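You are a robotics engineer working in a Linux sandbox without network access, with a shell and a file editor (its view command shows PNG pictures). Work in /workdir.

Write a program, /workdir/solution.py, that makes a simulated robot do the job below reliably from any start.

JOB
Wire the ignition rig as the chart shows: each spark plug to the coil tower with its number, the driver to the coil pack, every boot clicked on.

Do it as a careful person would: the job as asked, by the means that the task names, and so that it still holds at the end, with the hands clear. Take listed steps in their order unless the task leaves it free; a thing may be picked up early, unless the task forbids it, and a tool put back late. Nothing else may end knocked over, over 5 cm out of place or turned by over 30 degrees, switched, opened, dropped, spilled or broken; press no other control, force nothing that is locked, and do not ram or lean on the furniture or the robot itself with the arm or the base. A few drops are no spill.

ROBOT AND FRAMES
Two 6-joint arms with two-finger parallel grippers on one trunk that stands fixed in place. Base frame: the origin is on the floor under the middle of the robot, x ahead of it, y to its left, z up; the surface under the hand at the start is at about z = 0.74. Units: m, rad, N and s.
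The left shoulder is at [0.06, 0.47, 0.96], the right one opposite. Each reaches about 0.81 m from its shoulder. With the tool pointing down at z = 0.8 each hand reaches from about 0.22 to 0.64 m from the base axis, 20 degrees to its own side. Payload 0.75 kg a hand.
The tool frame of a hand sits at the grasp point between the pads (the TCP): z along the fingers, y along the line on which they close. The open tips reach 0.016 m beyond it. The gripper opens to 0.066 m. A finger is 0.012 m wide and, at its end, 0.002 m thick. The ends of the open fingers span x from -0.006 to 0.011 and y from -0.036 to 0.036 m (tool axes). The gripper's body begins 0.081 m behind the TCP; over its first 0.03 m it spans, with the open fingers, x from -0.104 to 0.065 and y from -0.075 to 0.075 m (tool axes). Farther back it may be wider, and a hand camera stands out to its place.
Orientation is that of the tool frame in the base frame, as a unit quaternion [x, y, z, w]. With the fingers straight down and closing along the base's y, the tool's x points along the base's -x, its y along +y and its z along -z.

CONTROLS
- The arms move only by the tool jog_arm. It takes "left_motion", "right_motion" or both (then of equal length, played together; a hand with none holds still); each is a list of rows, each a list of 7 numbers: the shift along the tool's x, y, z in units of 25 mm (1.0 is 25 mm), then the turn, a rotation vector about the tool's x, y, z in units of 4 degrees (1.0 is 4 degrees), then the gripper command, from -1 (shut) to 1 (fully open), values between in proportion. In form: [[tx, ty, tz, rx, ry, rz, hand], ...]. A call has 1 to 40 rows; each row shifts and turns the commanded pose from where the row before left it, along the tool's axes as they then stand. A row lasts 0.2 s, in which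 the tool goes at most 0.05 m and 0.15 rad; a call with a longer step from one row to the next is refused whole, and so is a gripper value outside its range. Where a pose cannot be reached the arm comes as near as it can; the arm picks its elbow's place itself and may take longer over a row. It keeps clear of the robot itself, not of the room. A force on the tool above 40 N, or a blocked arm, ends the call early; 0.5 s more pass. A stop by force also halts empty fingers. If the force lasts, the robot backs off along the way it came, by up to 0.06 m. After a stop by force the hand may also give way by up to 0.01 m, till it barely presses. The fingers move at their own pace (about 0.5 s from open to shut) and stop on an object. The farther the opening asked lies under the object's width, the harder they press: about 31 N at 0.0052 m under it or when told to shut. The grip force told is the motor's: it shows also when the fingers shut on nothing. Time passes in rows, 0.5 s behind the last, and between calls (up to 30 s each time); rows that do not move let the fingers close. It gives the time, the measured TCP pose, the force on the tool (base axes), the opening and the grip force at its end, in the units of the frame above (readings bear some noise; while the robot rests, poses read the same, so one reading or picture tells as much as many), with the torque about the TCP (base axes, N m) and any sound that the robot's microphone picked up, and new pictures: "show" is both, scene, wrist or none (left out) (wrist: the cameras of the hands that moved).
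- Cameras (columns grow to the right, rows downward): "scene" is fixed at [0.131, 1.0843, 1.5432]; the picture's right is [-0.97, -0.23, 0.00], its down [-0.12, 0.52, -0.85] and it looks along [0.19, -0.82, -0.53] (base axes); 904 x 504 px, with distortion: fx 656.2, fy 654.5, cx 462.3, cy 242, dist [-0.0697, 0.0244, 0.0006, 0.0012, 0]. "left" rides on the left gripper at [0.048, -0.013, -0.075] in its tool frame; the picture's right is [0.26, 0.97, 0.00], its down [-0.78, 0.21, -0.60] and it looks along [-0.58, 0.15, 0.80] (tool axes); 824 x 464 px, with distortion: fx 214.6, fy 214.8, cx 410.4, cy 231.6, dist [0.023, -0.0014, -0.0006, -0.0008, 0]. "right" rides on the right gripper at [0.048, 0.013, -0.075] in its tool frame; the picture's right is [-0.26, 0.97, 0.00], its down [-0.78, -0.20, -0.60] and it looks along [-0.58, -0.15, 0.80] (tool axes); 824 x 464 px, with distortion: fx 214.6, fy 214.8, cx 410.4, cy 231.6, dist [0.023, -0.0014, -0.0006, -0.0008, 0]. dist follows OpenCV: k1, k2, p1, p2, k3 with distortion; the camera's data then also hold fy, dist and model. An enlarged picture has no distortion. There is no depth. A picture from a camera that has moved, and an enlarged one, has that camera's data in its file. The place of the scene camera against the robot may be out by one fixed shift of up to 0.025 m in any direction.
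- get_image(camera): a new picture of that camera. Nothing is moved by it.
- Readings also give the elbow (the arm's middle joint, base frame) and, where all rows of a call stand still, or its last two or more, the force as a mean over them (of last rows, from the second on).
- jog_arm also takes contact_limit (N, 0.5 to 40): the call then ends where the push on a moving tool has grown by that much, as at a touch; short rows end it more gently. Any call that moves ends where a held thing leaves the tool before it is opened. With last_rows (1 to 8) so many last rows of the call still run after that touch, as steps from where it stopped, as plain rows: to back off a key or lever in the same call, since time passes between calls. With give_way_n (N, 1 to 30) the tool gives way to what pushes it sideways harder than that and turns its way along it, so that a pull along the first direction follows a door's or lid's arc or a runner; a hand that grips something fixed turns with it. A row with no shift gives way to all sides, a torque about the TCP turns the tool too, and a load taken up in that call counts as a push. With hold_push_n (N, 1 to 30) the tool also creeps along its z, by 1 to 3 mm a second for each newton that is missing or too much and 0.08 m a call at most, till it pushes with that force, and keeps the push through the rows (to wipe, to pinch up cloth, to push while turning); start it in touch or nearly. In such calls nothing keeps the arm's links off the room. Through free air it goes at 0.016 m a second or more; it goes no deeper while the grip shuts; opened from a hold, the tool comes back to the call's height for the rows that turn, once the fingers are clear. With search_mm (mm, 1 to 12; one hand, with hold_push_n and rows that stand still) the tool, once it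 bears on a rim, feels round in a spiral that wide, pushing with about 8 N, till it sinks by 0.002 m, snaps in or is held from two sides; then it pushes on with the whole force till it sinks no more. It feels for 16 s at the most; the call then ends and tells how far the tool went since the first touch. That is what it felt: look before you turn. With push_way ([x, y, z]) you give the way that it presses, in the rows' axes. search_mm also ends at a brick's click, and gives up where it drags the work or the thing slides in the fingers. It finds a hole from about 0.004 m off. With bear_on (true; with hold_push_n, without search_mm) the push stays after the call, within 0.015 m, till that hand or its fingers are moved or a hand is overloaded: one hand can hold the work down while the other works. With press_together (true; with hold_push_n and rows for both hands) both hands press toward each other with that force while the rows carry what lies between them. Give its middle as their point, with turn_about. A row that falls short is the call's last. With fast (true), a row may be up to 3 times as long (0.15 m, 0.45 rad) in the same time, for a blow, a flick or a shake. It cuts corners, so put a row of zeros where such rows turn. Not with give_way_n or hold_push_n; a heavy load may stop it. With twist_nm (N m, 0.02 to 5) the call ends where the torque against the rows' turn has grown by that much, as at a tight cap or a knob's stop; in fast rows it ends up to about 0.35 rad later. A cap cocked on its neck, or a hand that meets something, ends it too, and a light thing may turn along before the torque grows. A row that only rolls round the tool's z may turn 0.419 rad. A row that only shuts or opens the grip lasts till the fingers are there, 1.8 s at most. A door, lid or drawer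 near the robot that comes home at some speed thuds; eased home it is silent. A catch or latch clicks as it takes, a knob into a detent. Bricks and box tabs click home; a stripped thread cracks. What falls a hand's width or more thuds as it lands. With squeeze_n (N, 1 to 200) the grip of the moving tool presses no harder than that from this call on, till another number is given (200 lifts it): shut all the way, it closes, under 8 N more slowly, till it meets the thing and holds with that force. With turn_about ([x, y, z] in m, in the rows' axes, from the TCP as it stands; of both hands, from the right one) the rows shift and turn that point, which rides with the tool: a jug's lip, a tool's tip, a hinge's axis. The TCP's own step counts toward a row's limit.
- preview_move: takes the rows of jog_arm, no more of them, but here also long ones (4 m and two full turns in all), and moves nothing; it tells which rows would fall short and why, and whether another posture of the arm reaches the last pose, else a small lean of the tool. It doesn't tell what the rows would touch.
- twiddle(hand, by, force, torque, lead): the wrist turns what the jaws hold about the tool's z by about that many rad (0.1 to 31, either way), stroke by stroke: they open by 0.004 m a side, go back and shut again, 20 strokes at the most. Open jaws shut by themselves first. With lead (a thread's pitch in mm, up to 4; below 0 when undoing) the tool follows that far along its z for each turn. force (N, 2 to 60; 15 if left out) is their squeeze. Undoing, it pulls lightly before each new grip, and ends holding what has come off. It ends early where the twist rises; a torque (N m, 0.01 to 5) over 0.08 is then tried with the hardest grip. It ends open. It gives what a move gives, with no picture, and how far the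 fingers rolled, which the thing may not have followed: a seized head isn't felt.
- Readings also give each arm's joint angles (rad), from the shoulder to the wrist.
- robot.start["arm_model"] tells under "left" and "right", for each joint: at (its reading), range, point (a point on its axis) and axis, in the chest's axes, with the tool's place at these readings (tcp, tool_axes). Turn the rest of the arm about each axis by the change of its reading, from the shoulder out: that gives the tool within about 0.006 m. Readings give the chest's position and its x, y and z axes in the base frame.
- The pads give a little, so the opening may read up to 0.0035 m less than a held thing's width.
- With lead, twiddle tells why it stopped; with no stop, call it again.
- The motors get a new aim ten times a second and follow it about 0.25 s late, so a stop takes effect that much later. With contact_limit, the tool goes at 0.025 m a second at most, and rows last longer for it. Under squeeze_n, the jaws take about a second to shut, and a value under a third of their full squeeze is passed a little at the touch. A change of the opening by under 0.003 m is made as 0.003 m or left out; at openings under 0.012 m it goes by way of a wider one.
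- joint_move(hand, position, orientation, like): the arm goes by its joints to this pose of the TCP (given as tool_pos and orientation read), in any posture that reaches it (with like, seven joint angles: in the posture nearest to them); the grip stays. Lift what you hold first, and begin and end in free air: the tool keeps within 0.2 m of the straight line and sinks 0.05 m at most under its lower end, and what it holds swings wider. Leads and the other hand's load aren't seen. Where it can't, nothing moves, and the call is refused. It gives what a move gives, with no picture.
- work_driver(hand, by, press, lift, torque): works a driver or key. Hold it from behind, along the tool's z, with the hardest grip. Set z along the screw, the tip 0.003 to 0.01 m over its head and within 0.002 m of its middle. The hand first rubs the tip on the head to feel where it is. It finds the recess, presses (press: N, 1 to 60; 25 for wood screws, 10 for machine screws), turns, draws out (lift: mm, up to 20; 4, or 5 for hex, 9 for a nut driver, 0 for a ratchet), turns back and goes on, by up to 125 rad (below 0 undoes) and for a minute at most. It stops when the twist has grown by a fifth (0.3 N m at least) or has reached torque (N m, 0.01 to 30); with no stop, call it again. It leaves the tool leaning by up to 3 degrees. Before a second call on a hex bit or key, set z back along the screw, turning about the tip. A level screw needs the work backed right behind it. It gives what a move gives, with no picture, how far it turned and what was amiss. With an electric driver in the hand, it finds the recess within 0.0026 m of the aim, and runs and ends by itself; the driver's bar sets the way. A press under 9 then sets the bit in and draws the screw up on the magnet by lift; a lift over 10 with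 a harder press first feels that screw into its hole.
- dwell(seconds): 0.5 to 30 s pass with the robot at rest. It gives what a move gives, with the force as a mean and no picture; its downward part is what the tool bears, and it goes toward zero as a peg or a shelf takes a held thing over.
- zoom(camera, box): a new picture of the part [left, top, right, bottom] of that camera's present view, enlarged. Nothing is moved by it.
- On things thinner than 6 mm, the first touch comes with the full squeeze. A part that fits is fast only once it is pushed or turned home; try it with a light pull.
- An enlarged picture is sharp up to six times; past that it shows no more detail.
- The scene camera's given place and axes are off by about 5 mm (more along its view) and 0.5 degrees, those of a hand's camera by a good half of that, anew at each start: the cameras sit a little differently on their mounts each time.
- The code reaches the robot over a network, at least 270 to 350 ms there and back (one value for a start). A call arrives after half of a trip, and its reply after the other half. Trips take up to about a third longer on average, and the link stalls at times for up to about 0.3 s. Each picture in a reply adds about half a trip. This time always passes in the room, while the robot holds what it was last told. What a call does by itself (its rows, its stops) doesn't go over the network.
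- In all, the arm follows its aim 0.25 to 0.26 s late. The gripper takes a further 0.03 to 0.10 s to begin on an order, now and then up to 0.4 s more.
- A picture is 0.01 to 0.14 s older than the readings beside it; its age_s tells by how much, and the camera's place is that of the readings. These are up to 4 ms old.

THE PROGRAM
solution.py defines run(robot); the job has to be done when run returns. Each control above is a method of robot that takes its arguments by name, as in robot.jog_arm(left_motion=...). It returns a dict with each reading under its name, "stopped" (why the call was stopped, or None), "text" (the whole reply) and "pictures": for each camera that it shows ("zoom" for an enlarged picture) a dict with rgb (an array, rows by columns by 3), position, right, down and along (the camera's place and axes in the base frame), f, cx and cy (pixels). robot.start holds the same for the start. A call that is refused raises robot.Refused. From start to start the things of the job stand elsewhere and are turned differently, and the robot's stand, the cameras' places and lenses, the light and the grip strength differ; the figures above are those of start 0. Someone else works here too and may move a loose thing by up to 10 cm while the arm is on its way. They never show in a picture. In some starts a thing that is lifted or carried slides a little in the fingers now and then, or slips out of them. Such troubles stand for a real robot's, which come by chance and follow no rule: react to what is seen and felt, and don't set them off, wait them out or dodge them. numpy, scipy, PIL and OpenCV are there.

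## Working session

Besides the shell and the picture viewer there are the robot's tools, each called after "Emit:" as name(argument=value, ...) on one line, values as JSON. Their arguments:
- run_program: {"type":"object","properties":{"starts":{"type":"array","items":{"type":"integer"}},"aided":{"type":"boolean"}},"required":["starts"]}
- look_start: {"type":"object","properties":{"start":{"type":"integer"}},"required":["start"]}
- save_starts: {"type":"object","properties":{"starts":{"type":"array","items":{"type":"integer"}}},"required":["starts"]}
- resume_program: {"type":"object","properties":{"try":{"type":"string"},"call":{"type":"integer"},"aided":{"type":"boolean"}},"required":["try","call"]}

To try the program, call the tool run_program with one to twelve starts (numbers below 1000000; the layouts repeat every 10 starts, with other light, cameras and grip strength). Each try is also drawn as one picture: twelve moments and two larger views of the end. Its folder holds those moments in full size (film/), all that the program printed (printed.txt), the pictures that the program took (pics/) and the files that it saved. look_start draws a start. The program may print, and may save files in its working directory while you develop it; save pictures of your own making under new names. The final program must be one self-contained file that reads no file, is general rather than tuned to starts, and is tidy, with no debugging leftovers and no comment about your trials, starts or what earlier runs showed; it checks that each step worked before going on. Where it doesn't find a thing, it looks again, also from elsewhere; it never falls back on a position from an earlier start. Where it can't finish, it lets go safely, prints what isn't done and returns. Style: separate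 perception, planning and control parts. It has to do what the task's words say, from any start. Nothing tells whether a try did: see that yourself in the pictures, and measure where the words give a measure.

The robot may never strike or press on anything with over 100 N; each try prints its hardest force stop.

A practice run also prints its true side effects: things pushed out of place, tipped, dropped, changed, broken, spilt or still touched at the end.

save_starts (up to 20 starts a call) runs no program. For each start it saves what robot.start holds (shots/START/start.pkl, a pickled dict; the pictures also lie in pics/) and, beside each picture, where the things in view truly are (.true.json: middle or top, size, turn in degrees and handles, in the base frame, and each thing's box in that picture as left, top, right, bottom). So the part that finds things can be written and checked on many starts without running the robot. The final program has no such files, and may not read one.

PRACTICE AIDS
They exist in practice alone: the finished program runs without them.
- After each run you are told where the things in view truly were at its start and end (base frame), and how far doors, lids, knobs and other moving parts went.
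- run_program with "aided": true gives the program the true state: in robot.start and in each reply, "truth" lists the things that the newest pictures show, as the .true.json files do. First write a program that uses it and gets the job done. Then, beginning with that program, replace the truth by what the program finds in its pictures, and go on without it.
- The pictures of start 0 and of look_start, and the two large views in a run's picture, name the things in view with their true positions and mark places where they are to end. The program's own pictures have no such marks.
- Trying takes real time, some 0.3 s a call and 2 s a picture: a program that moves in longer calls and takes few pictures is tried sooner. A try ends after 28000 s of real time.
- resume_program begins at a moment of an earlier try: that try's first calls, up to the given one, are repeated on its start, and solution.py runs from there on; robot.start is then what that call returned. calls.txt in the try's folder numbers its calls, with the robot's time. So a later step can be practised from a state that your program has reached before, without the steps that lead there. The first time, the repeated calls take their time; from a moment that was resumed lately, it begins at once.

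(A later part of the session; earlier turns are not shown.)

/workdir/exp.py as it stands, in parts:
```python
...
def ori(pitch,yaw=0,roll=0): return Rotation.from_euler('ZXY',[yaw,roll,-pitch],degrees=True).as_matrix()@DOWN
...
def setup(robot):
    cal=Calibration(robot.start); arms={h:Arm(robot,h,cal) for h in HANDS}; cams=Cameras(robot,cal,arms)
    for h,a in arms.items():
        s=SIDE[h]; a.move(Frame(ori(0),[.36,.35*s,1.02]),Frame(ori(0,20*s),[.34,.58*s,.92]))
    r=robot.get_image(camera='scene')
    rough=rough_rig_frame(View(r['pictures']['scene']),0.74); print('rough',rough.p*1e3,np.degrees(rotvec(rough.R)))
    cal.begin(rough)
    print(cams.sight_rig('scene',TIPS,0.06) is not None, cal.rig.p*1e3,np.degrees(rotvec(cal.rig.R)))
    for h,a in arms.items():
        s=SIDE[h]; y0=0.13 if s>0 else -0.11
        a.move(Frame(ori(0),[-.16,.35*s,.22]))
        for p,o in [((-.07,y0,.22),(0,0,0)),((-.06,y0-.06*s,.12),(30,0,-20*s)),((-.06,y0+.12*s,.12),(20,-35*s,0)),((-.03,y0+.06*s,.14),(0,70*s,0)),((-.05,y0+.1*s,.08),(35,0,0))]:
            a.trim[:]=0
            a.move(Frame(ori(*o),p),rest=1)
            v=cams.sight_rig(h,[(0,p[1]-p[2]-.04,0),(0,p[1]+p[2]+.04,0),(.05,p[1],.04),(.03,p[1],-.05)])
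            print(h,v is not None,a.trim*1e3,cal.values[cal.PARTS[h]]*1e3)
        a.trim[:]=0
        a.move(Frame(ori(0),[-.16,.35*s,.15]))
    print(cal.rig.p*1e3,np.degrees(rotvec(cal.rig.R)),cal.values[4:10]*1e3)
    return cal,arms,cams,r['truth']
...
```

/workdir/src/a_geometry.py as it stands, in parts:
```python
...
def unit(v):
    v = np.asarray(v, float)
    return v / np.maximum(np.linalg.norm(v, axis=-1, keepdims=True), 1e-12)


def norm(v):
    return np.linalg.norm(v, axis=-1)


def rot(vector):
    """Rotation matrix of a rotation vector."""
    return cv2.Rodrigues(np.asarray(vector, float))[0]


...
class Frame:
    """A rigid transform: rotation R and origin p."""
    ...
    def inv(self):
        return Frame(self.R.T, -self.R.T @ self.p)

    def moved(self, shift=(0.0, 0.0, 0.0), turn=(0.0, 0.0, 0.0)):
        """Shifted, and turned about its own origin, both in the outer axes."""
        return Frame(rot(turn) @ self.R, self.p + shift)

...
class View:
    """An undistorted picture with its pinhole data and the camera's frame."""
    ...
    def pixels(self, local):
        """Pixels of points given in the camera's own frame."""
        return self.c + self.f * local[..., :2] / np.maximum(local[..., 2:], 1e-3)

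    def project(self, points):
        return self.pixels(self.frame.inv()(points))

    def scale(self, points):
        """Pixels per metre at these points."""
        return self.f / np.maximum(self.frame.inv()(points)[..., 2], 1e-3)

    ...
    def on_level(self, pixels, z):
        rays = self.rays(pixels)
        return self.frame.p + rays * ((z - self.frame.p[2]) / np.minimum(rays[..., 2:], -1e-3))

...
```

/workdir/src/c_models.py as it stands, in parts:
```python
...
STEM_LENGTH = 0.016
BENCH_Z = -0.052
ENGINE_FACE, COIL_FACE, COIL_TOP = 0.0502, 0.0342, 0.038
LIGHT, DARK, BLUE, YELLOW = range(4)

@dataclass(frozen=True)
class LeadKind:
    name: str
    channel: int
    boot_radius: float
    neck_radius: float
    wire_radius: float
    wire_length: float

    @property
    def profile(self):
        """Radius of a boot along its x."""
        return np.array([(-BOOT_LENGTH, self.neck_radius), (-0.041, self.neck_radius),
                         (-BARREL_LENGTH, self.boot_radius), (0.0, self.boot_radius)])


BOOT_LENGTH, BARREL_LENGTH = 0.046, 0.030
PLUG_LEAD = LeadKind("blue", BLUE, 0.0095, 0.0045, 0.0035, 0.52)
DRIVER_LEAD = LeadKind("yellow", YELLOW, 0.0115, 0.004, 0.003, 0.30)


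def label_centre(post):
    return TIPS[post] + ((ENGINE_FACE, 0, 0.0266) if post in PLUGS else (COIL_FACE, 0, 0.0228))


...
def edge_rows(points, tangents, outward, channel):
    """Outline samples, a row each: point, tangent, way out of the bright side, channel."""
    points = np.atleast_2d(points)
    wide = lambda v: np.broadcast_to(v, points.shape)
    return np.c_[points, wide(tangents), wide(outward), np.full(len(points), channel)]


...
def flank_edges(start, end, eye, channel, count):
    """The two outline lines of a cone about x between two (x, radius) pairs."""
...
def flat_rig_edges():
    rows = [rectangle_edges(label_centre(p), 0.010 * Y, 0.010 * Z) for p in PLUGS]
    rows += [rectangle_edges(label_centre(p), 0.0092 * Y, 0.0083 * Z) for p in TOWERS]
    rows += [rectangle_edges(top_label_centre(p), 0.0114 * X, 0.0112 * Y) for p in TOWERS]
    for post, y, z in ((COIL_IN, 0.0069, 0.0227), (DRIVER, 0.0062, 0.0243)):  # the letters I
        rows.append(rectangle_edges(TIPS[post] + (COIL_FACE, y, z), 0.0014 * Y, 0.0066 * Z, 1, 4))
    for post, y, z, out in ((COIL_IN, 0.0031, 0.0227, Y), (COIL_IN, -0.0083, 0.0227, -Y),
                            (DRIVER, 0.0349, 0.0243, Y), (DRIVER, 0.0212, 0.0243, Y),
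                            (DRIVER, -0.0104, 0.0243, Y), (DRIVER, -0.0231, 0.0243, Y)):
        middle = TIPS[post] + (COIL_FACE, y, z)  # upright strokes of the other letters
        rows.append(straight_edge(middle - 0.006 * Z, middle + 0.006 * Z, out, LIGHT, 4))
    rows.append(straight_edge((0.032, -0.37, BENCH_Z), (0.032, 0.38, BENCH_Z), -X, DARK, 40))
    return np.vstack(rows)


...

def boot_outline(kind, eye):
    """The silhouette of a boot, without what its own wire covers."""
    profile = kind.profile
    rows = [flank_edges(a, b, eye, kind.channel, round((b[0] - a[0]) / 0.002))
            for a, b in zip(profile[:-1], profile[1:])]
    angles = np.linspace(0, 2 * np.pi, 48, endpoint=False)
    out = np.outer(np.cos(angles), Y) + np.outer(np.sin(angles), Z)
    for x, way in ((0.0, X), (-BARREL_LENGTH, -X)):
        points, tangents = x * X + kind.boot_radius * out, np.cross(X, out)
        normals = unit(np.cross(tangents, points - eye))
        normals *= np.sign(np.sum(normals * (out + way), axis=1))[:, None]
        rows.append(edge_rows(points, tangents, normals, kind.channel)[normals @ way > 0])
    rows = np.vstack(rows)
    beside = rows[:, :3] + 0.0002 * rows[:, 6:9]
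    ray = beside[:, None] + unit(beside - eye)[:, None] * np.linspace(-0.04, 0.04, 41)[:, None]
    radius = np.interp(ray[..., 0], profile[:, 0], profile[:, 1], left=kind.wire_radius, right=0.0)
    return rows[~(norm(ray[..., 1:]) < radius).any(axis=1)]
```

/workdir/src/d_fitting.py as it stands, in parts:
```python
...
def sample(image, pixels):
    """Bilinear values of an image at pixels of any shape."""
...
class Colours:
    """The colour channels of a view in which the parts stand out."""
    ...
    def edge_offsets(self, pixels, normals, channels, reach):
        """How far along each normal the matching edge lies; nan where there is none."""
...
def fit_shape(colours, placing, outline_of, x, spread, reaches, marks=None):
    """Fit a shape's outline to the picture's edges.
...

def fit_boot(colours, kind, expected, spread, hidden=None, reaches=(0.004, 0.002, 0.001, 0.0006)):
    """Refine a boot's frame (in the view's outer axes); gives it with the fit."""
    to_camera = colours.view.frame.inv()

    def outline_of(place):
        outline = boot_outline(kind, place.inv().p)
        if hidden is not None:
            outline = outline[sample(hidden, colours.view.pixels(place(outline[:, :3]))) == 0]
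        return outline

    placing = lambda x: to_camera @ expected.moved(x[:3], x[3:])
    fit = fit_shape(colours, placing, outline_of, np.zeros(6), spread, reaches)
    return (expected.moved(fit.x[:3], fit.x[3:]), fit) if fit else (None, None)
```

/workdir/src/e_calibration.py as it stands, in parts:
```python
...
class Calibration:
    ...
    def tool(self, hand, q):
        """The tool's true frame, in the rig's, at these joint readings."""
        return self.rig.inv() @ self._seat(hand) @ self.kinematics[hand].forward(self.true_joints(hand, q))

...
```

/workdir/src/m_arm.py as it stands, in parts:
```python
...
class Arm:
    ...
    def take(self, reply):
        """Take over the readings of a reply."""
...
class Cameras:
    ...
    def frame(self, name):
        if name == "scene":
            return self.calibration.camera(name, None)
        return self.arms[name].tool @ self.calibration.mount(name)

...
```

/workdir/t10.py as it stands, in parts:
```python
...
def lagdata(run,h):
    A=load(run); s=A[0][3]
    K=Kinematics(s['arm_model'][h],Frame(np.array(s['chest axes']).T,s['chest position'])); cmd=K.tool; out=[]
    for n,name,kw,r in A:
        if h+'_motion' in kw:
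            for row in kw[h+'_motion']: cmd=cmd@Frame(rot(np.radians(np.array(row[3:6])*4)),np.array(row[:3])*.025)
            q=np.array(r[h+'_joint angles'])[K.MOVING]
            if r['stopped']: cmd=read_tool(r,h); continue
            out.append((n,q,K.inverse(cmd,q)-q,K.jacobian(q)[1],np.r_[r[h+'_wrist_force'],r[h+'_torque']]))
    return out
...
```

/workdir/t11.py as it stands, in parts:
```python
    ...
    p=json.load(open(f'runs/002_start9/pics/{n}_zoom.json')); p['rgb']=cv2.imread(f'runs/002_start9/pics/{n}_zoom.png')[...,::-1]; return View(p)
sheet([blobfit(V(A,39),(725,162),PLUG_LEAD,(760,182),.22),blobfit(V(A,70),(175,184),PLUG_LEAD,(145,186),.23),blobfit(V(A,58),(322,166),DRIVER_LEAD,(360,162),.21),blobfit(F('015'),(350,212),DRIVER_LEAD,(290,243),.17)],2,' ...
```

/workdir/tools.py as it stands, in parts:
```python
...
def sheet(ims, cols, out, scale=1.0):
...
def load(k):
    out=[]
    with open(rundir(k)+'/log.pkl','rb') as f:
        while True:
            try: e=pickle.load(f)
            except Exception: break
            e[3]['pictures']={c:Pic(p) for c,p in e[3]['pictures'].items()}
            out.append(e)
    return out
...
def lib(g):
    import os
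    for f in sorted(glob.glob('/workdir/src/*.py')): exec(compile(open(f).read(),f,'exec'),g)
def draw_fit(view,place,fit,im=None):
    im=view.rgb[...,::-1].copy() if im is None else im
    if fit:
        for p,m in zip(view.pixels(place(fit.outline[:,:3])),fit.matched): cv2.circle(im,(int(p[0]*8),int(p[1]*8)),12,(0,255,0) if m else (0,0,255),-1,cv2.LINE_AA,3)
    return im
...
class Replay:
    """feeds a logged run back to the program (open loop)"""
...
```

View /workdir/view/a.png

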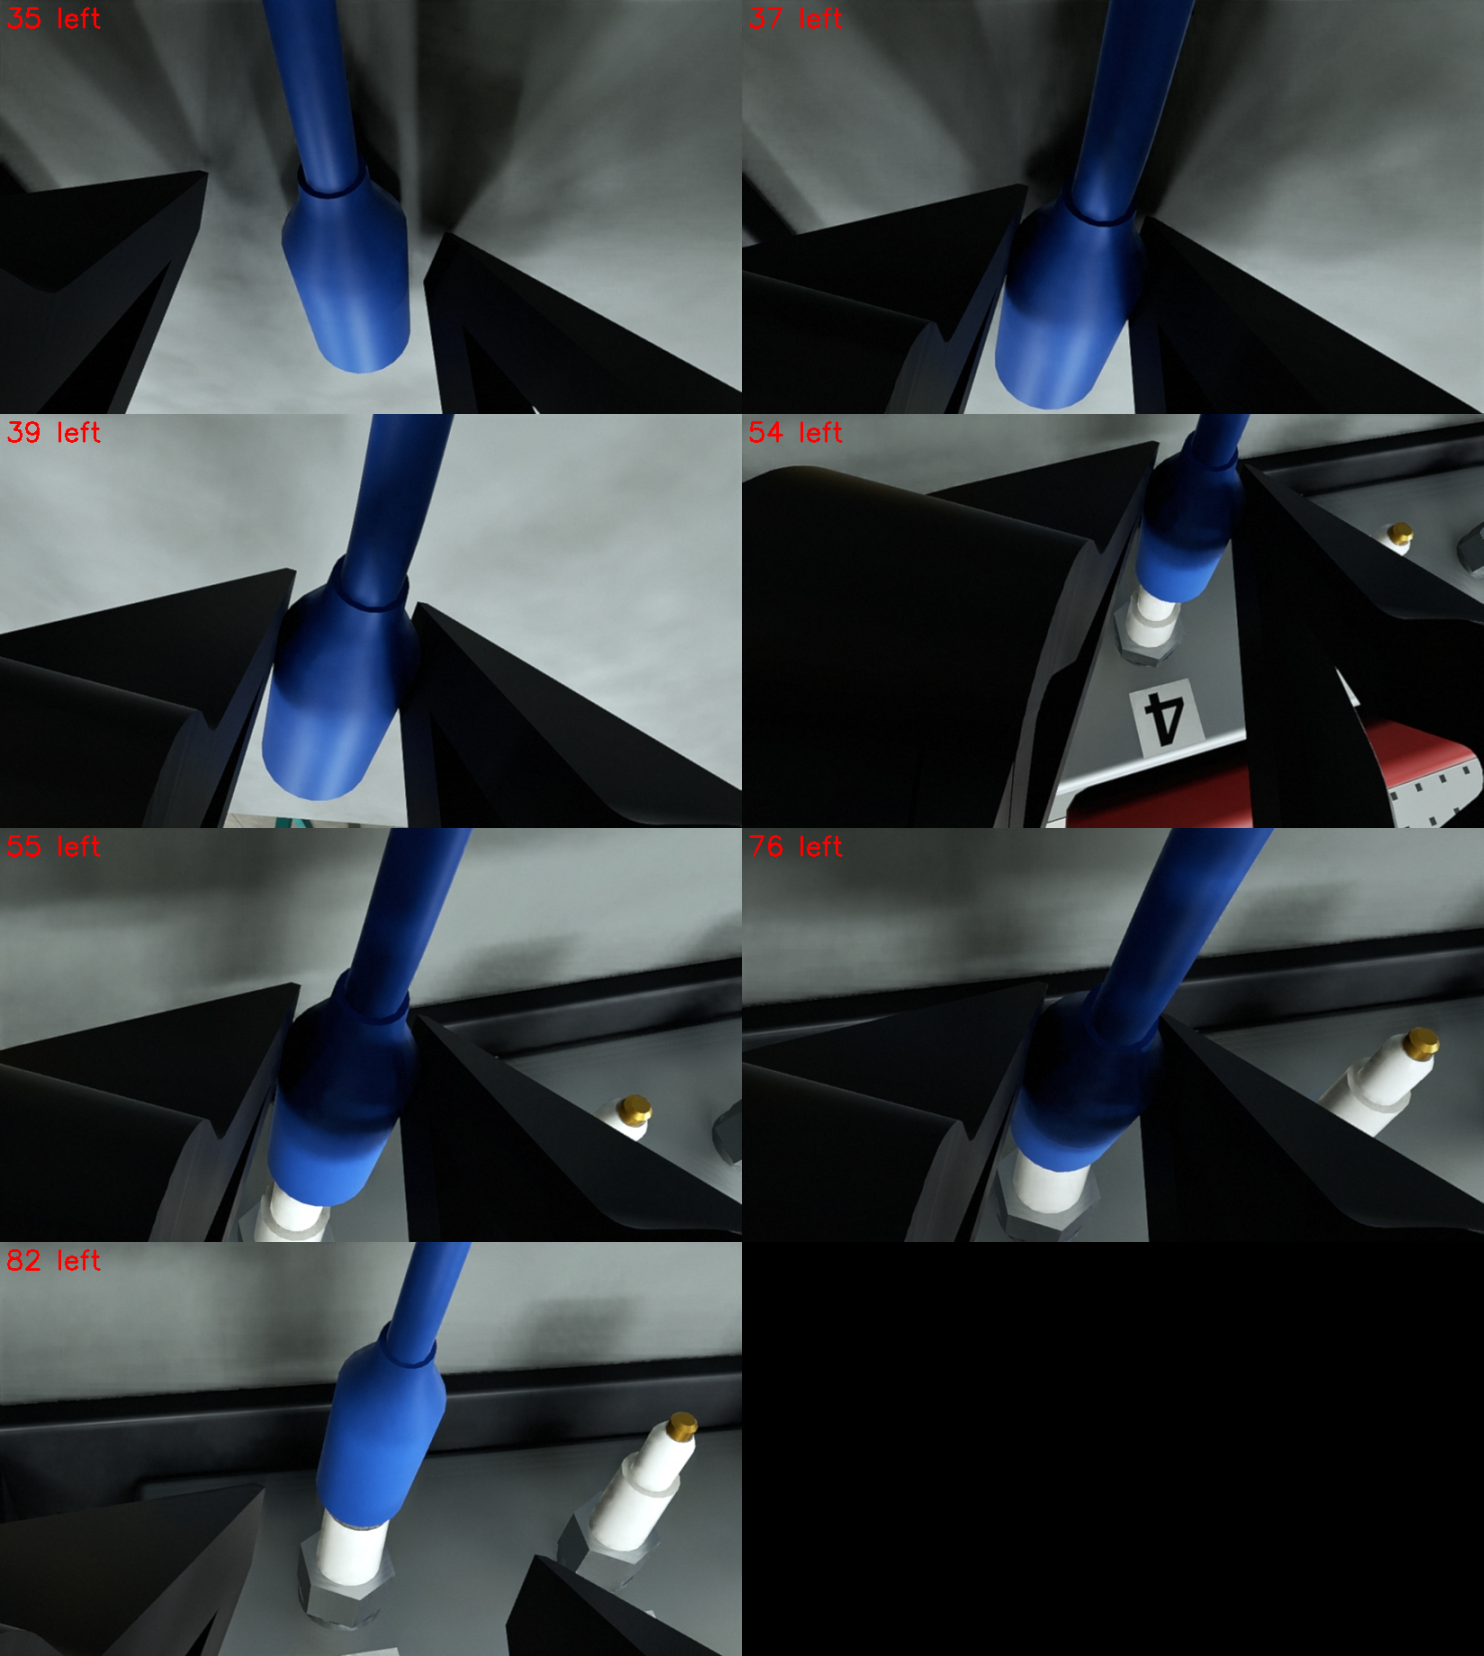

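```bash
cd /workdir && python - <<'E'
import re
s=open('src/c_models.py').read()
old=s[s.index("@dataclass(frozen=True)\nclass LeadKind"):s.index("def label_centre")]
new='''@dataclass(frozen=True)
class LeadKind:
    name: str
    channel: int
    wire_radius: float
    wire_length: float
    profile: tuple  # a boot's (x, radius) at its tail, neck, shoulder and mouth

    @property
    def boot_radius(self):
        return self.profile[-1][1]


BOOT_LENGTH = 0.046
PLUG_LEAD = LeadKind("blue", BLUE, 0.0033, 0.52,
                     ((-0.046, 0.004), (-0.041, 0.0046), (-0.033, 0.009), (0.0, 0.009)))
DRIVER_LEAD = LeadKind("yellow", YELLOW, 0.0028, 0.30,
                       ((-0.046, 0.0035), (-0.041, 0.0042), (-0.033, 0.0113), (0.0, 0.0113)))


'''
s=s.replace(old,new)
old=s[s.index("def boot_outline"):]
new='''def boot_outline(kind, eye):
    """The silhouette of a boot, without what its own wire covers, and the rim of its tail."""
    profile = np.array(kind.profile)
    rows = [flank_edges(a, b, eye, kind.channel, round(norm(b - a) / 0.0016))
            for a, b in zip(profile[:-1], profile[1:])]
    angles = np.linspace(0, 2 * np.pi, 48, endpoint=False)
    out = np.outer(np.cos(angles), Y) + np.outer(np.sin(angles), Z)
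    for (x, radius), way in ((profile[3], X), (profile[2], -X)):
        points, tangents = x * X + radius * out, np.cross(X, out)
        normals = unit(np.cross(tangents, points - eye))
        normals *= np.sign(np.sum(normals * (out + way), axis=1))[:, None]
        rows.append(edge_rows(points, tangents, normals, kind.channel)[normals @ way > 0])
    rows = np.vstack(rows)
    beside = rows[:, :3] + 0.0002 * rows[:, 6:9]
    ray = beside[:, None] + unit(beside - eye)[:, None] * np.linspace(-0.04, 0.04, 41)[:, None]
    radius = np.interp(ray[..., 0], profile[:, 0], profile[:, 1], left=kind.wire_radius, right=0.0)
    rim = edge_rows(profile[0, 0] * X + profile[0, 1] * out, np.cross(X, out), -out, kind.channel)
    to_eye = unit(eye - rim[:, :3])
    return np.vstack([rows[~(norm(ray[..., 1:]) < radius).any(axis=1)],
                      rim[(np.sum(to_eye * out, axis=1) > 0.2) & (to_eye[:, 0] < -0.3)][::2]])
'''
s=s.replace(old,new)
open('src/c_models.py','w').write(s)
E
cat > t12.py <<'E'
from tools import *
lib(globals()); exec(open('exp.py').read())
import io,contextlib,dataclasses
R=Replay(5)
with contextlib.redirect_stdout(io.StringIO()): cal,arms,cams,truth=setup(R)
a=arms['left']
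G=Frame(ori(30),[-.018,0,0])@Frame(p=[0,0,-.010])
ns=(30,32,35,37,39,43,51,55,76,82); V={};B={}
kind=PLUG_LEAD
for n in ns:
    v=View(R.L[n][3]['pictures']['zoom']); m=max(i for i in range(n) if R.L[i][1]=='jog_arm'); a.take(R.L[m][3]); v.frame=cams.frame('left')
    b0=Frame(rot(Z*np.pi/2),[-.032,.4125,-.042]) if n<36 else a.tool@G.inv() if n<80 else Frame(p=[.011,.1,0])
    C=Colours(v); best=None
    for dx in(-.006,0,.006,.012):
        b=b0@Frame(p=[dx,0,0])
        for rep in range(2): b,fit=fit_boot(C,kind,b,np.diag([.002]*3+[.03]*3)**2,reaches=(.006,.004,.003,.002,.001,.0006))
        if best is None or fit.matched.sum()>best[1].matched.sum(): best=b,fit
    V[n]=C,a.tool; B[n]=best[0]; print(n,best[0].p*1e3,best[0].R[:,0]*57.3,best[1].matched.sum(),len(best[1].matched))
groups=[(30,32,35),(37,),(39,),(43,),(51,),(55,),(76,),(82,)]
P=[B[g[-1]] for g in groups]
sh=np.array([-.046,.004,-.041,.0046,-.033,.009,.009])
def K(sh): return dataclasses.replace(kind,profile=((sh[0],sh[1]),(sh[2],sh[3]),(sh[4],sh[5]),(0,sh[6])))
def edges(C,b,k,reach):
    v=C.view; place=v.frame.inv()@b; o=boot_outline(k,place.inv().p); pts=o[:,:3]
    px=v.pixels(place(pts)); nr=unit(v.pixels(place(pts+1e-4*o[:,3:6]))-px)@[[0,1],[-1,0]]
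    nr*=np.where(np.sum(nr*(v.pixels(place(pts+1e-4*o[:,6:9]))-px),1)<0,-1,1)[:,None]
    off=C.edge_offsets(px,nr,o[:,9].astype(int),np.maximum(reach*v.f/place(pts)[:,2],2.5)); ok=np.isfinite(off)
    return pts[ok],(px+nr*off[:,None])[ok],nr[ok]
for reach in(.002,.001,.001,.0006,.0005,.0004):
    p0=np.array(K(sh).profile)
    E=[(gi,n,*edges(V[n][0],P[gi],K(sh),reach)) for gi,g in enumerate(groups) for n in g]
    def res(x):
        p1=np.array(K(sh+x[:7]).profile); out=[]
        for gi,n,pts,tg,nr in E:
            xx=np.interp(pts[:,0],p0[:,0],p1[:,0]); rr=np.interp(pts[:,0],p0[:,0],p1[:,1])
            q=np.c_[xx,unit(pts[:,1:])*rr[:,None]]; d=x[7+6*gi:13+6*gi]
            out.append(np.sum((V[n][0].view.project(P[gi].moved(d[:3],d[3:])(q))-tg)*nr,1))
        return np.r_[np.concatenate(out),x*30]
    s=least_squares(res,np.zeros(7+6*len(P)),loss='soft_l1',f_scale=.5,x_scale='jac'); sh=sh+s.x[:7]
    P=[p.moved(*s.x[7+6*i:13+6*i].reshape(2,3)) for i,p in enumerate(P)]
    print(sh*1e3,np.median(np.abs(s.fun)),len(s.fun))
ims=[]
for g,b in zip(groups,P):
    for n in g:
        C,t=V[n]; b2,fit=fit_boot(C,K(sh),b,np.diag([.002]*3+[.03]*3)**2,reaches=(.001,.0006))
        print(n,b2.p*1e3,b2.R[:,0]*57.3,fit.matched.sum(),len(fit.matched),'held',(t.inv()@b2).p*1e3,(t.inv()@b2).R[:,0]*57.3)
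        ims.append(draw_fit(C.view,C.view.frame.inv()@b2,fit)[:,230:580])
sheet(ims,5,'view/a.jpg')
E
python t12.py
```

```text
30 [-26.8 401.2 -38.3] [-0.3 57.2 -4.1] 100 101
32 [-26.9 401.6 -38.9] [ 0.7 57.2 -2.4] 101 104
35 [-26.8 401.5 -39.6] [ 0.7 57.3 -1.3] 96 102
37 [-12.3 401.6 -36.7] [17.7 54.5  0.2] 80 102
39 [-12.4 401.4  41.3] [17.3 54.6 -0.1] 82 102
43 [-45.9 105.8  38. ] [57.1  2.8 -3.1] 74 102
51 [-23.8  99.7  -1.1] [57.3 -0.5 -0.9] 76 102
55 [ -3.1 102.2  -0. ] [57.3  0.2 -0.1] 64 101
76 [11.1 98.9  1.5] [ 55.7   2.2 -13.5] 54 90
82 [ 8.3 97.6  3.8] [ 55.1   2.7 -15.4] 96 103
[-45.6   4.1 -40.1   5.2 -33.    9.2   9.2] 0.30395060141779484 956
[-45.6   4.3 -40.3   5.1 -32.9   9.2   9.2] 0.285447808127082 939
[-45.7   4.3 -40.4   5.  -32.9   9.2   9.2] 0.28687234282157303 912
[-45.6   4.3 -40.4   5.  -32.9   9.2   9.2] 0.23313517473933973 889
[-45.6   4.3 -40.4   5.  -32.9   9.2   9.2] 0.22841320105176416 883
[-45.6   4.3 -40.4   5.  -32.9   9.2   9.2] 0.22758487788998116 880
30 [-26.9 402.6 -39.7] [ 0.1 57.3 -0.9] 97 98 held [27.3 -2.3 73.8] [-49.1  -0.6  29.6]
32 [-26.8 403.  -39.9] [ 0.3 57.3 -0.5] 100 101 held [ 1.3  9.6 38.3] [-46.1  20.8  27. ]
35 [-26.6 403.  -40.3] [ 0.3 57.3 -0.1] 98 100 held [-16.9  14.6  19.9] [-45.8  22.2  26.3]
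37 [-11.8 403.3 -37.4] [18.  54.4  1.5] 81 100 held [-23.5   2.9  20.5] [-50.3   4.7  27. ]
39 [-11.9 403.3  40.5] [17.5 54.5  1.3] 79 100 held [-23.8   2.9  20.7] [-50.4   4.6  26.9]
43 [-44.1 106.2  37.2] [57.2  2.2 -1.9] 75 100 held [-23.4   2.9  20.2] [-50.3   5.   27. ]
51 [-22.1 100.1  -1.8] [57.3 -1.1  0.2] 72 100 held [-23.2   2.8  19.9] [-50.2   4.8  27.2]
55 [ -1.4 102.6  -0.7] [57.3 -0.4  0.6] 68 101 held [-23.2   2.8  20. ] [-50.2   4.8  27.3]
76 [12.7 99.3  0.6] [ 55.8   1.4 -12.9] 54 90 held [-20.6   2.   26.7] [-44.5   1.6  36. ]
82 [10.6 98.3  1.9] [ 55.5   2.1 -14.2] 96 100 held [-16.5   1.7  89.2] [-43.2   1.9  37.6]
```

View /workdir/view/a.jpg

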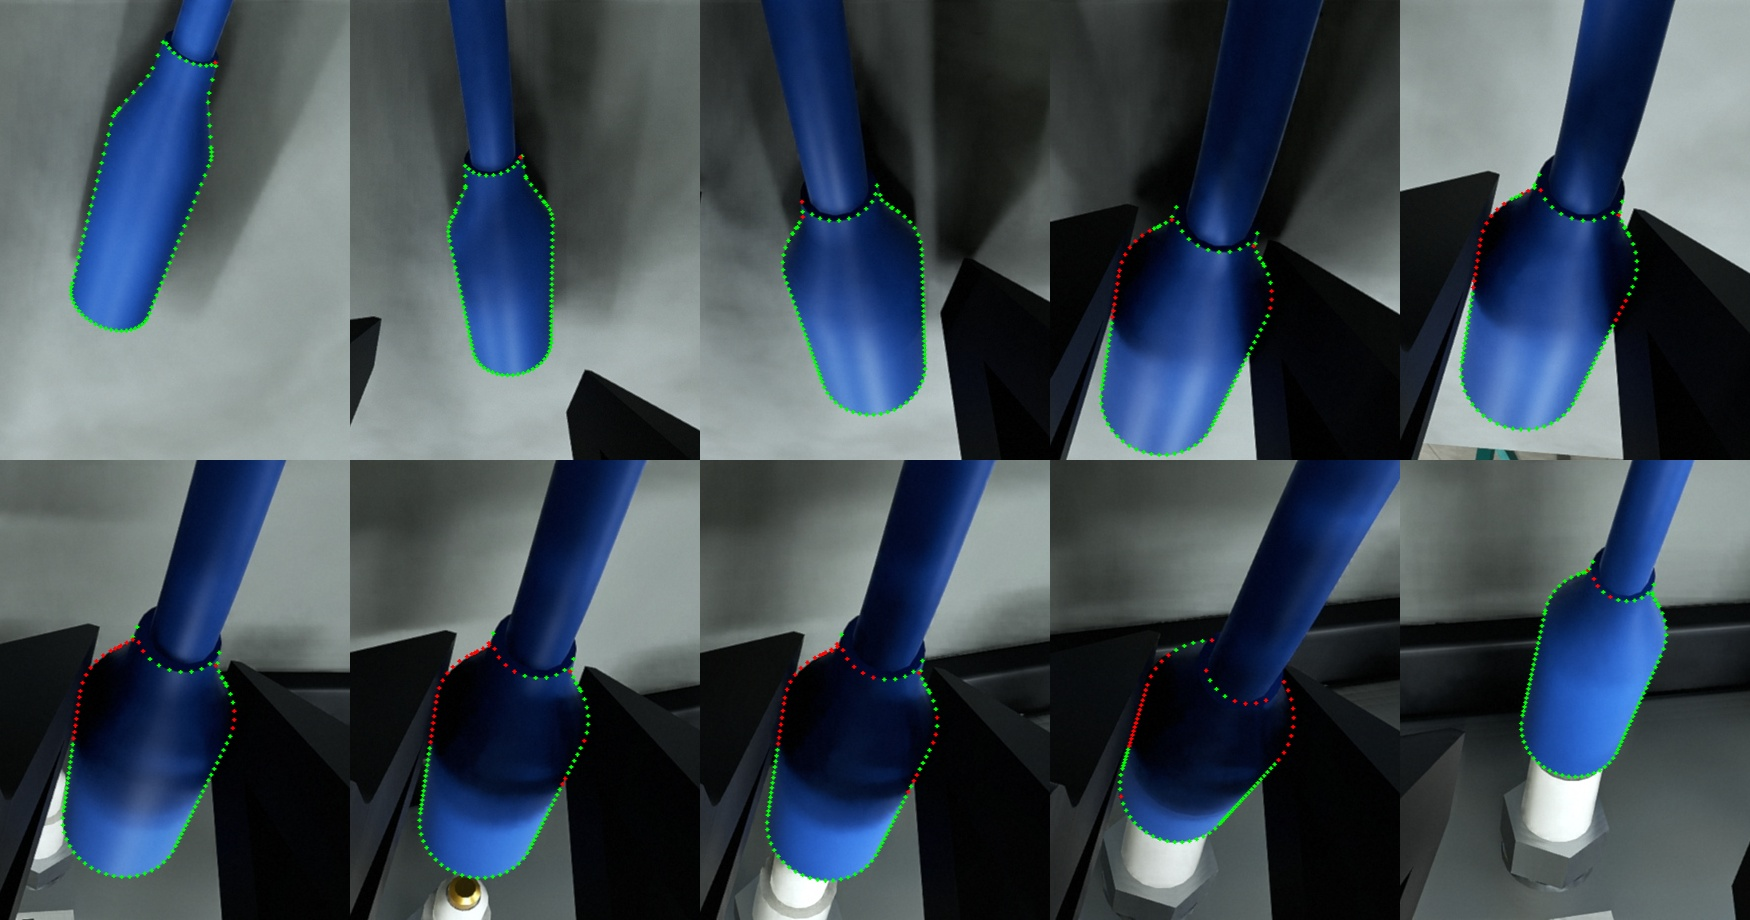

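```bash
cd /workdir && python - <<'E'
s=open('src/c_models.py').read()
s=s.replace("((-0.046, 0.004), (-0.041, 0.0046), (-0.033, 0.009), (0.0, 0.009))","((-0.0458, 0.0043), (-0.0406, 0.005), (-0.033, 0.00925), (0.0, 0.00925))")
open('src/c_models.py','w').write(s)
from tools import *
L=load('5')
for n,name,kw,r in L:
    if name=='get_image':
        print(n,type(r['truth'])); 
        for t in (r['truth'] if isinstance(r['truth'],list) else list(r['truth'].values())[0]): print(t)
        break
m=L[0][3]['arm_model']['left']
for k in m: print(k,np.array(m[k]).round(3).tolist())
E
```

```text
3 <class 'list'>
{'name': 'blue lead', 'centre': [0.265, -0.033, 0.745], 'corners': [[0.267, -0.285, 0.749], [0.264, 0.219, 0.749], [0.264, 0.219, 0.749], [0.267, -0.285, 0.749]], 'top_z': 0.75}
{'name': 'blue lead boot', 'centre': [0.264, 0.24, 0.749], 'size': [0.019, 0.019, 0.046], 'yaw': 0.0, 'tilt': 90, 'foot_top_z': [0.74, 0.759]}
{'name': 'blue lead boot', 'centre': [0.267, -0.306, 0.749], 'size': [0.019, 0.019, 0.046], 'yaw': 180.0, 'tilt': 90, 'foot_top_z': [0.74, 0.759]}
{'name': 'blue lead', 'centre': [0.314, 0.089, 0.745], 'corners': [[0.309, -0.163, 0.749], [0.318, 0.341, 0.749], [0.318, 0.341, 0.749], [0.309, -0.163, 0.749]], 'top_z': 0.75}
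{'name': 'blue lead boot', 'centre': [0.319, 0.362, 0.749], 'size': [0.019, 0.019, 0.046], 'yaw': -1.0, 'tilt': 90, 'foot_top_z': [0.74, 0.759]}
{'name': 'blue lead boot', 'centre': [0.308, -0.184, 0.749], 'size': [0.019, 0.019, 0.046], 'yaw': 179.0, 'tilt': 90, 'foot_top_z': [0.74, 0.759]}
{'name': 'blue lead', 'centre': [0.347, 0.017, 0.745], 'corners': [[0.347, -0.236, 0.749], [0.347, 0.268, 0.749], [0.347, 0.268, 0.749], [0.347, -0.236, 0.749]], 'top_z': 0.75}
{'name': 'blue lead boot', 'centre': [0.347, 0.289, 0.749], 'size': [0.019, 0.019, 0.046], 'yaw': 0.0, 'tilt': 90, 'foot_top_z': [0.74, 0.759]}
{'name': 'blue lead boot', 'centre': [0.347, -0.257, 0.749], 'size': [0.019, 0.019, 0.046], 'yaw': -180.0, 'tilt': 90, 'foot_top_z': [0.74, 0.759]}
{'name': 'blue lead', 'centre': [0.466, 0.099, 0.745], 'corners': [[0.466, -0.153, 0.749], [0.467, 0.351, 0.749], [0.467, 0.351, 0.749], [0.466, -0.153, 0.749]], 'top_z': 0.75}
{'name': 'blue lead boot', 'centre': [0.467, 0.372, 0.749], 'size': [0.019, 0.019, 0.046], 'yaw': 0.0, 'tilt': 90, 'foot_top_z': [0.74, 0.759]}
{'name': 'blue lead boot', 'centre': [0.466, -0.174, 0.749], 'size': [0.019, 0.019, 0.046], 'yaw': 180.0, 'tilt': 90, 'foot_top_z': [0.74, 0.759]}
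{'name': 'yellow lead', 'centre': [0.438, -0.143, 0.746], 'corners': [[0.441, -0.001, 0.751], [0.441, -0.001, 0.751], [0.434, -0.286, 0.751], [0.434, -0.286, 0.751]], 'top_z': 0.752}
{'name': 'yellow lead boot', 'centre': [0.442, 0.019, 0.751], 'size': [0.023, 0.023, 0.046], 'yaw': 179.0, 'tilt': 90, 'foot_top_z': [0.74, 0.763]}
{'name': 'yellow lead boot', 'centre': [0.434, -0.307, 0.751], 'size': [0.023, 0.023, 0.046], 'yaw': 179.0, 'tilt': 90, 'foot_top_z': [0.74, 0.763]}
at [1.045, 0.192, 0.0, 1.262, -0.001, 1.701, 1.044]
range [[-3.054, 3.054], [-1.815, 1.222], [0.0, 0.0], [0.035, 3.107], [-3.054, 3.054], [-1.833, 2.199], [-3.054, 3.054]]
point [[0.06, 0.47, -0.048], [0.06, 0.47, 0.0], [0.06, 0.47, 0.0], [0.118, 0.37, 0.283], [0.218, 0.198, 0.306], [0.268, 0.112, 0.318], [0.267, 0.114, 0.213]]
axis [[0.0, 0.0, -1.0], [0.865, 0.502, 0.0], [0.0, 0.0, 0.0], [0.865, 0.502, 0.0], [-0.499, 0.859, -0.117], [0.865, 0.502, 0.001], [0.006, -0.012, 1.0]]Traceback (most recent call last):
  File "<stdin>", line 12, in <module>
numpy._core._exceptions._UFuncOutputCastingError: Cannot cast ufunc 'multiply' output from dtype('float64') to dtype('bool') with casting rule 'same_kind'
```

View /workdir/runs/005_start12/film.png

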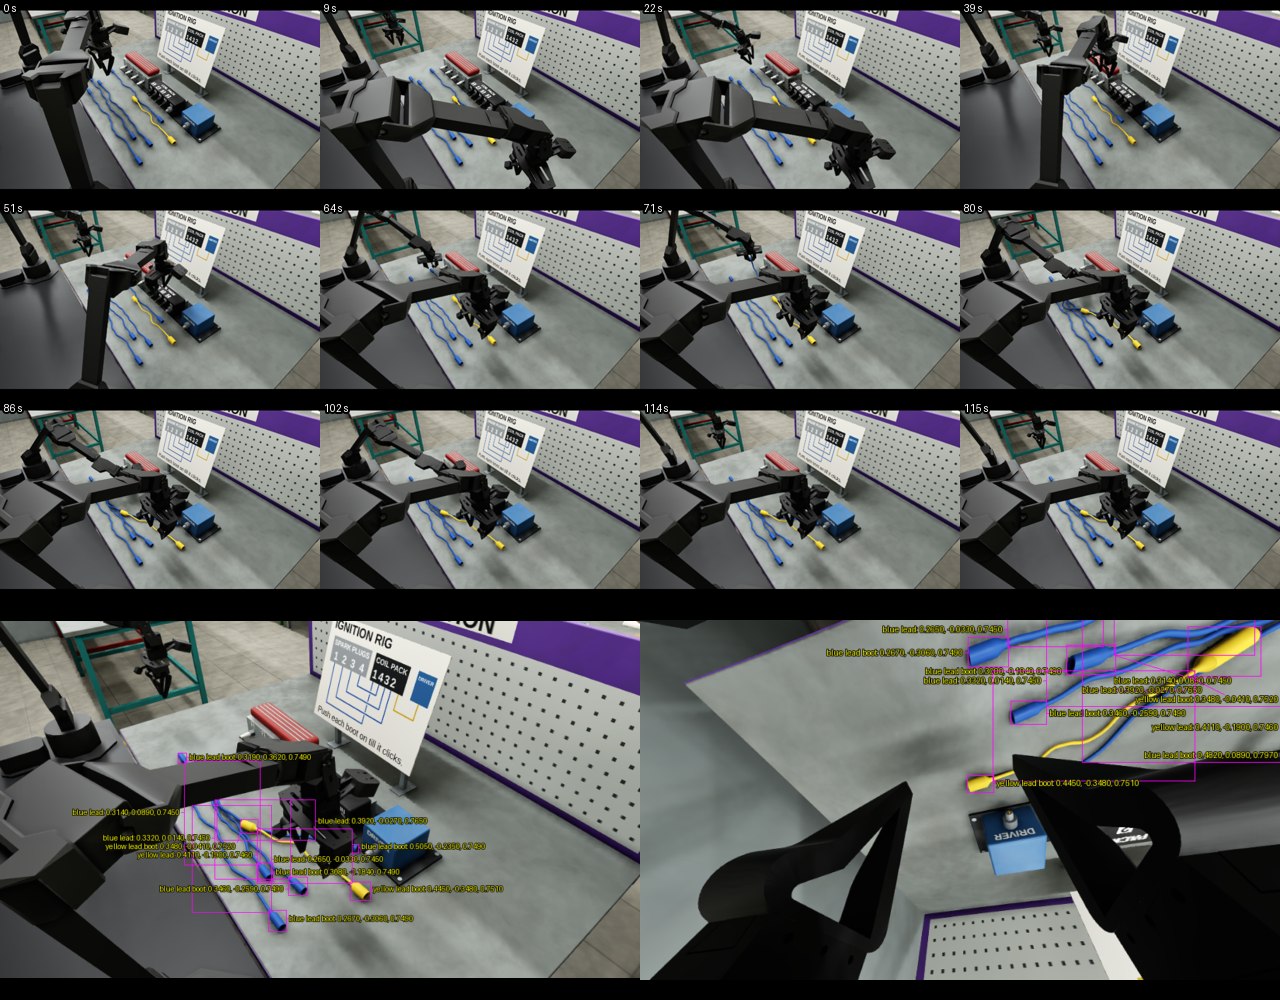

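```bash
cd /workdir
python - <<'E'
s=open('src/c_models.py').read()
s=s.replace("BENCH_Z = -0.052","BENCH_Z = -0.050")
s=s.replace("(0.032, -0.37, BENCH_Z), (0.032, 0.38, BENCH_Z)","(0.0305, -0.37, BENCH_Z), (0.0305, 0.38, BENCH_Z)")
open('src/c_models.py','w').write(s)
s=open('src/d_fitting.py').read()
s=s[:s.index("\n\ndef fit_boot")]
open('src/d_fitting.py','w').write(s)
E
cat > src/f_boots.py <<'E'


# ======================================================================================
# Perception: boots
# ======================================================================================


@dataclass(eq=False)
class Boot:
    kind: LeadKind
    mouth: np.ndarray
    axis: np.ndarray
    match: float = 1.0  # the share of its outline that was seen

    @property
    def middle(self):
        """The middle of the barrel."""
        return self.mouth - BARREL_MIDDLE * self.axis

    def frame(self, up=Z):
        side = unit(np.cross(up, self.axis))
        return Frame(np.column_stack([self.axis, side, np.cross(self.axis, side)]), self.mouth)

    def seen_from(self, frame):
        """The same boot in the axes of that frame."""
        return Boot(self.kind, frame.inv()(self.mouth), self.axis @ frame.R, self.match)


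def fit_boot(colours, guess, reach=0.003):
    """The boot near a guess, as its outline in the picture shows it."""
    to_camera, kind = colours.view.frame.inv(), guess.kind
    ray = unit(guess.middle - colours.view.frame.p)
    spread = np.diag([0.003] * 3 + [0.05] * 3) ** 2
    spread[:3, :3] += 0.008 ** 2 * np.outer(ray, ray)
    for reaches in ((reach, 0.7 * reach, 0.002, 0.0012), (0.002, 0.001, 0.0006)):
        expected = guess.frame(-ray)
        fit = fit_shape(colours, lambda x: to_camera @ expected.moved(x[:3], x[3:]),
                        lambda place: boot_outline(kind, place.inv().p), np.zeros(6), spread, reaches)
        if fit is None:
            return Boot(kind, guess.mouth, guess.axis, 0.0)
        found = expected.moved(fit.x[:3], fit.x[3:])
        whole = len(boot_outline(kind, (to_camera @ found).inv().p))
        guess = Boot(kind, found.p, found.R[:, 0], fit.matched.sum() / whole)
    return guess


def boot_guesses(colours, kind, level):
    """Level boots that fit the coloured areas of a picture, the best first."""
    view, radius = colours.view, kind.boot_radius
    mask = colours.mask(kind.channel).astype(np.uint8)
    depth = cv2.distanceTransform(mask, cv2.DIST_L2, 5)
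    points = view.on_level(np.argwhere(depth > 2)[:, ::-1], level)
    thickness = depth[depth > 2] / view.scale(points) / radius
    points = points[(thickness > 0.65) & (thickness < 2.2) & (points[:, 0] < 0.2) & (norm(points) < 0.9)]
    points = points[np.unique(np.rint(points[:, :2] / 0.0025), axis=0, return_index=True)[1]]
    if not len(points):
        return []
    along = np.arange(-0.044, 0, 0.006)
    wide, arc = np.interp(along, *np.array(kind.profile).T), np.radians(np.arange(-70, 71, 14))
    inner = [(x, k * w, 0) for x, w in zip(along, wide) for k in (-0.75, 0, 0.75)]
    inner += [(-0.002, 0.8 * radius * np.sin(a), 0.8 * radius * np.cos(a)) for a in arc[::2]]
    outer = [(x, k * (w + 0.0025), 0) for x, w in zip(along, wide) for k in (-1, 1)]
    outer += [(0.003, 1.15 * radius * np.sin(a), 1.15 * radius * np.cos(a)) for a in arc]
    rays, soft = unit(points - view.frame.p), cv2.GaussianBlur(mask.astype(np.float32), (0, 0), 1.0)
    axes, scores = [rot(Z * yaw) @ X for yaw in np.radians(np.arange(0, 360, 7.5))], []
    for axis in axes:
        side = unit(np.cross(rays, axis))
        beyond = np.cross(side, axis) * np.sign(rays @ axis)[:, None]
        basis = np.stack([np.broadcast_to(axis, side.shape), side, beyond], axis=1)
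        inside, outside = (sample(soft, view.project(points[:, None] + np.array(probe) @ basis)).mean(axis=1)
                           for probe in (inner, outer))
        scores.append(1 - 2.5 * (1 - inside) - outside)
    scores, guesses = np.array(scores), []
    while scores.max() > 0.35 and len(guesses) < 24:
        turn, place = np.unravel_index(scores.argmax(), scores.shape)
        guesses.append(Boot(kind, points[place] + BARREL_MIDDLE * axes[turn], axes[turn]))
        scores[np.ix_(np.array(axes) @ axes[turn] > 0, norm(points - points[place]) < 0.014)] = 0
    return guesses


def distinct(boots):
    """Of boots found in the same place, the one that was seen best."""
    kept = []
    for boot in sorted(boots, key=lambda boot: -boot.match):
        if all(norm((boot.middle - other.middle)[:2]) > 0.014 for other in kept):
            kept.append(boot)
    return kept


def find_boots(colours, kind, level=None):
    """The boots of a kind that lie on or near a level; the bench if none is given."""
    level = BENCH_Z + kind.boot_radius if level is None else level
    boots = [fit_boot(colours, guess) for guess in boot_guesses(colours, kind, level)]
    return distinct([boot for boot in boots if boot.match > 0.5])
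E
sed -i 's/^BOOT_LENGTH = 0.046/BOOT_LENGTH, BARREL_MIDDLE = 0.046, 0.0165/' src/c_models.py
cat > t13.py <<'E'
from tools import *
lib(globals()); exec(open('exp.py').read())
import io,contextlib,time
R=Replay(5)
with contextlib.redirect_stdout(io.StringIO()): cal,arms,cams,truth=setup(R)
ims=[]
for n,name,kw,r in R.L[:36]:
    if name=='jog_arm':
        for a in arms.values(): a.take(r)
    if name=='zoom' and kw['camera']!='scene':
        v=View(r['pictures']['zoom']); v.frame=cams.frame(kw['camera']); C=Colours(v); t=time.time()
        bs=find_boots(C,PLUG_LEAD)+find_boots(C,DRIVER_LEAD); im=v.rgb[...,::-1].copy()
        for b in bs:
            print(n,b.kind.name,b.mouth*1e3,b.axis*57.3,round(b.match,2),round(time.time()-t,2))
            for p in v.project(b.frame()(boot_outline(b.kind,b.frame().inv()(v.frame.p))[:,:3])): cv2.circle(im,(int(p[0]),int(p[1])),1,(0,0,255),-1)
        ims.append(im)
sheet(ims[:12],3,'view/a.jpg',.7)
E
python t13.py
```

```text
27 blue [ 145.9 -437.7  -42.5] [-42.3  38.6  -2. ] 0.54 0.59
35 blue [-25.9 407.9 -41.1] [ 0.3 57.3 -0.6] 0.51 0.06
```

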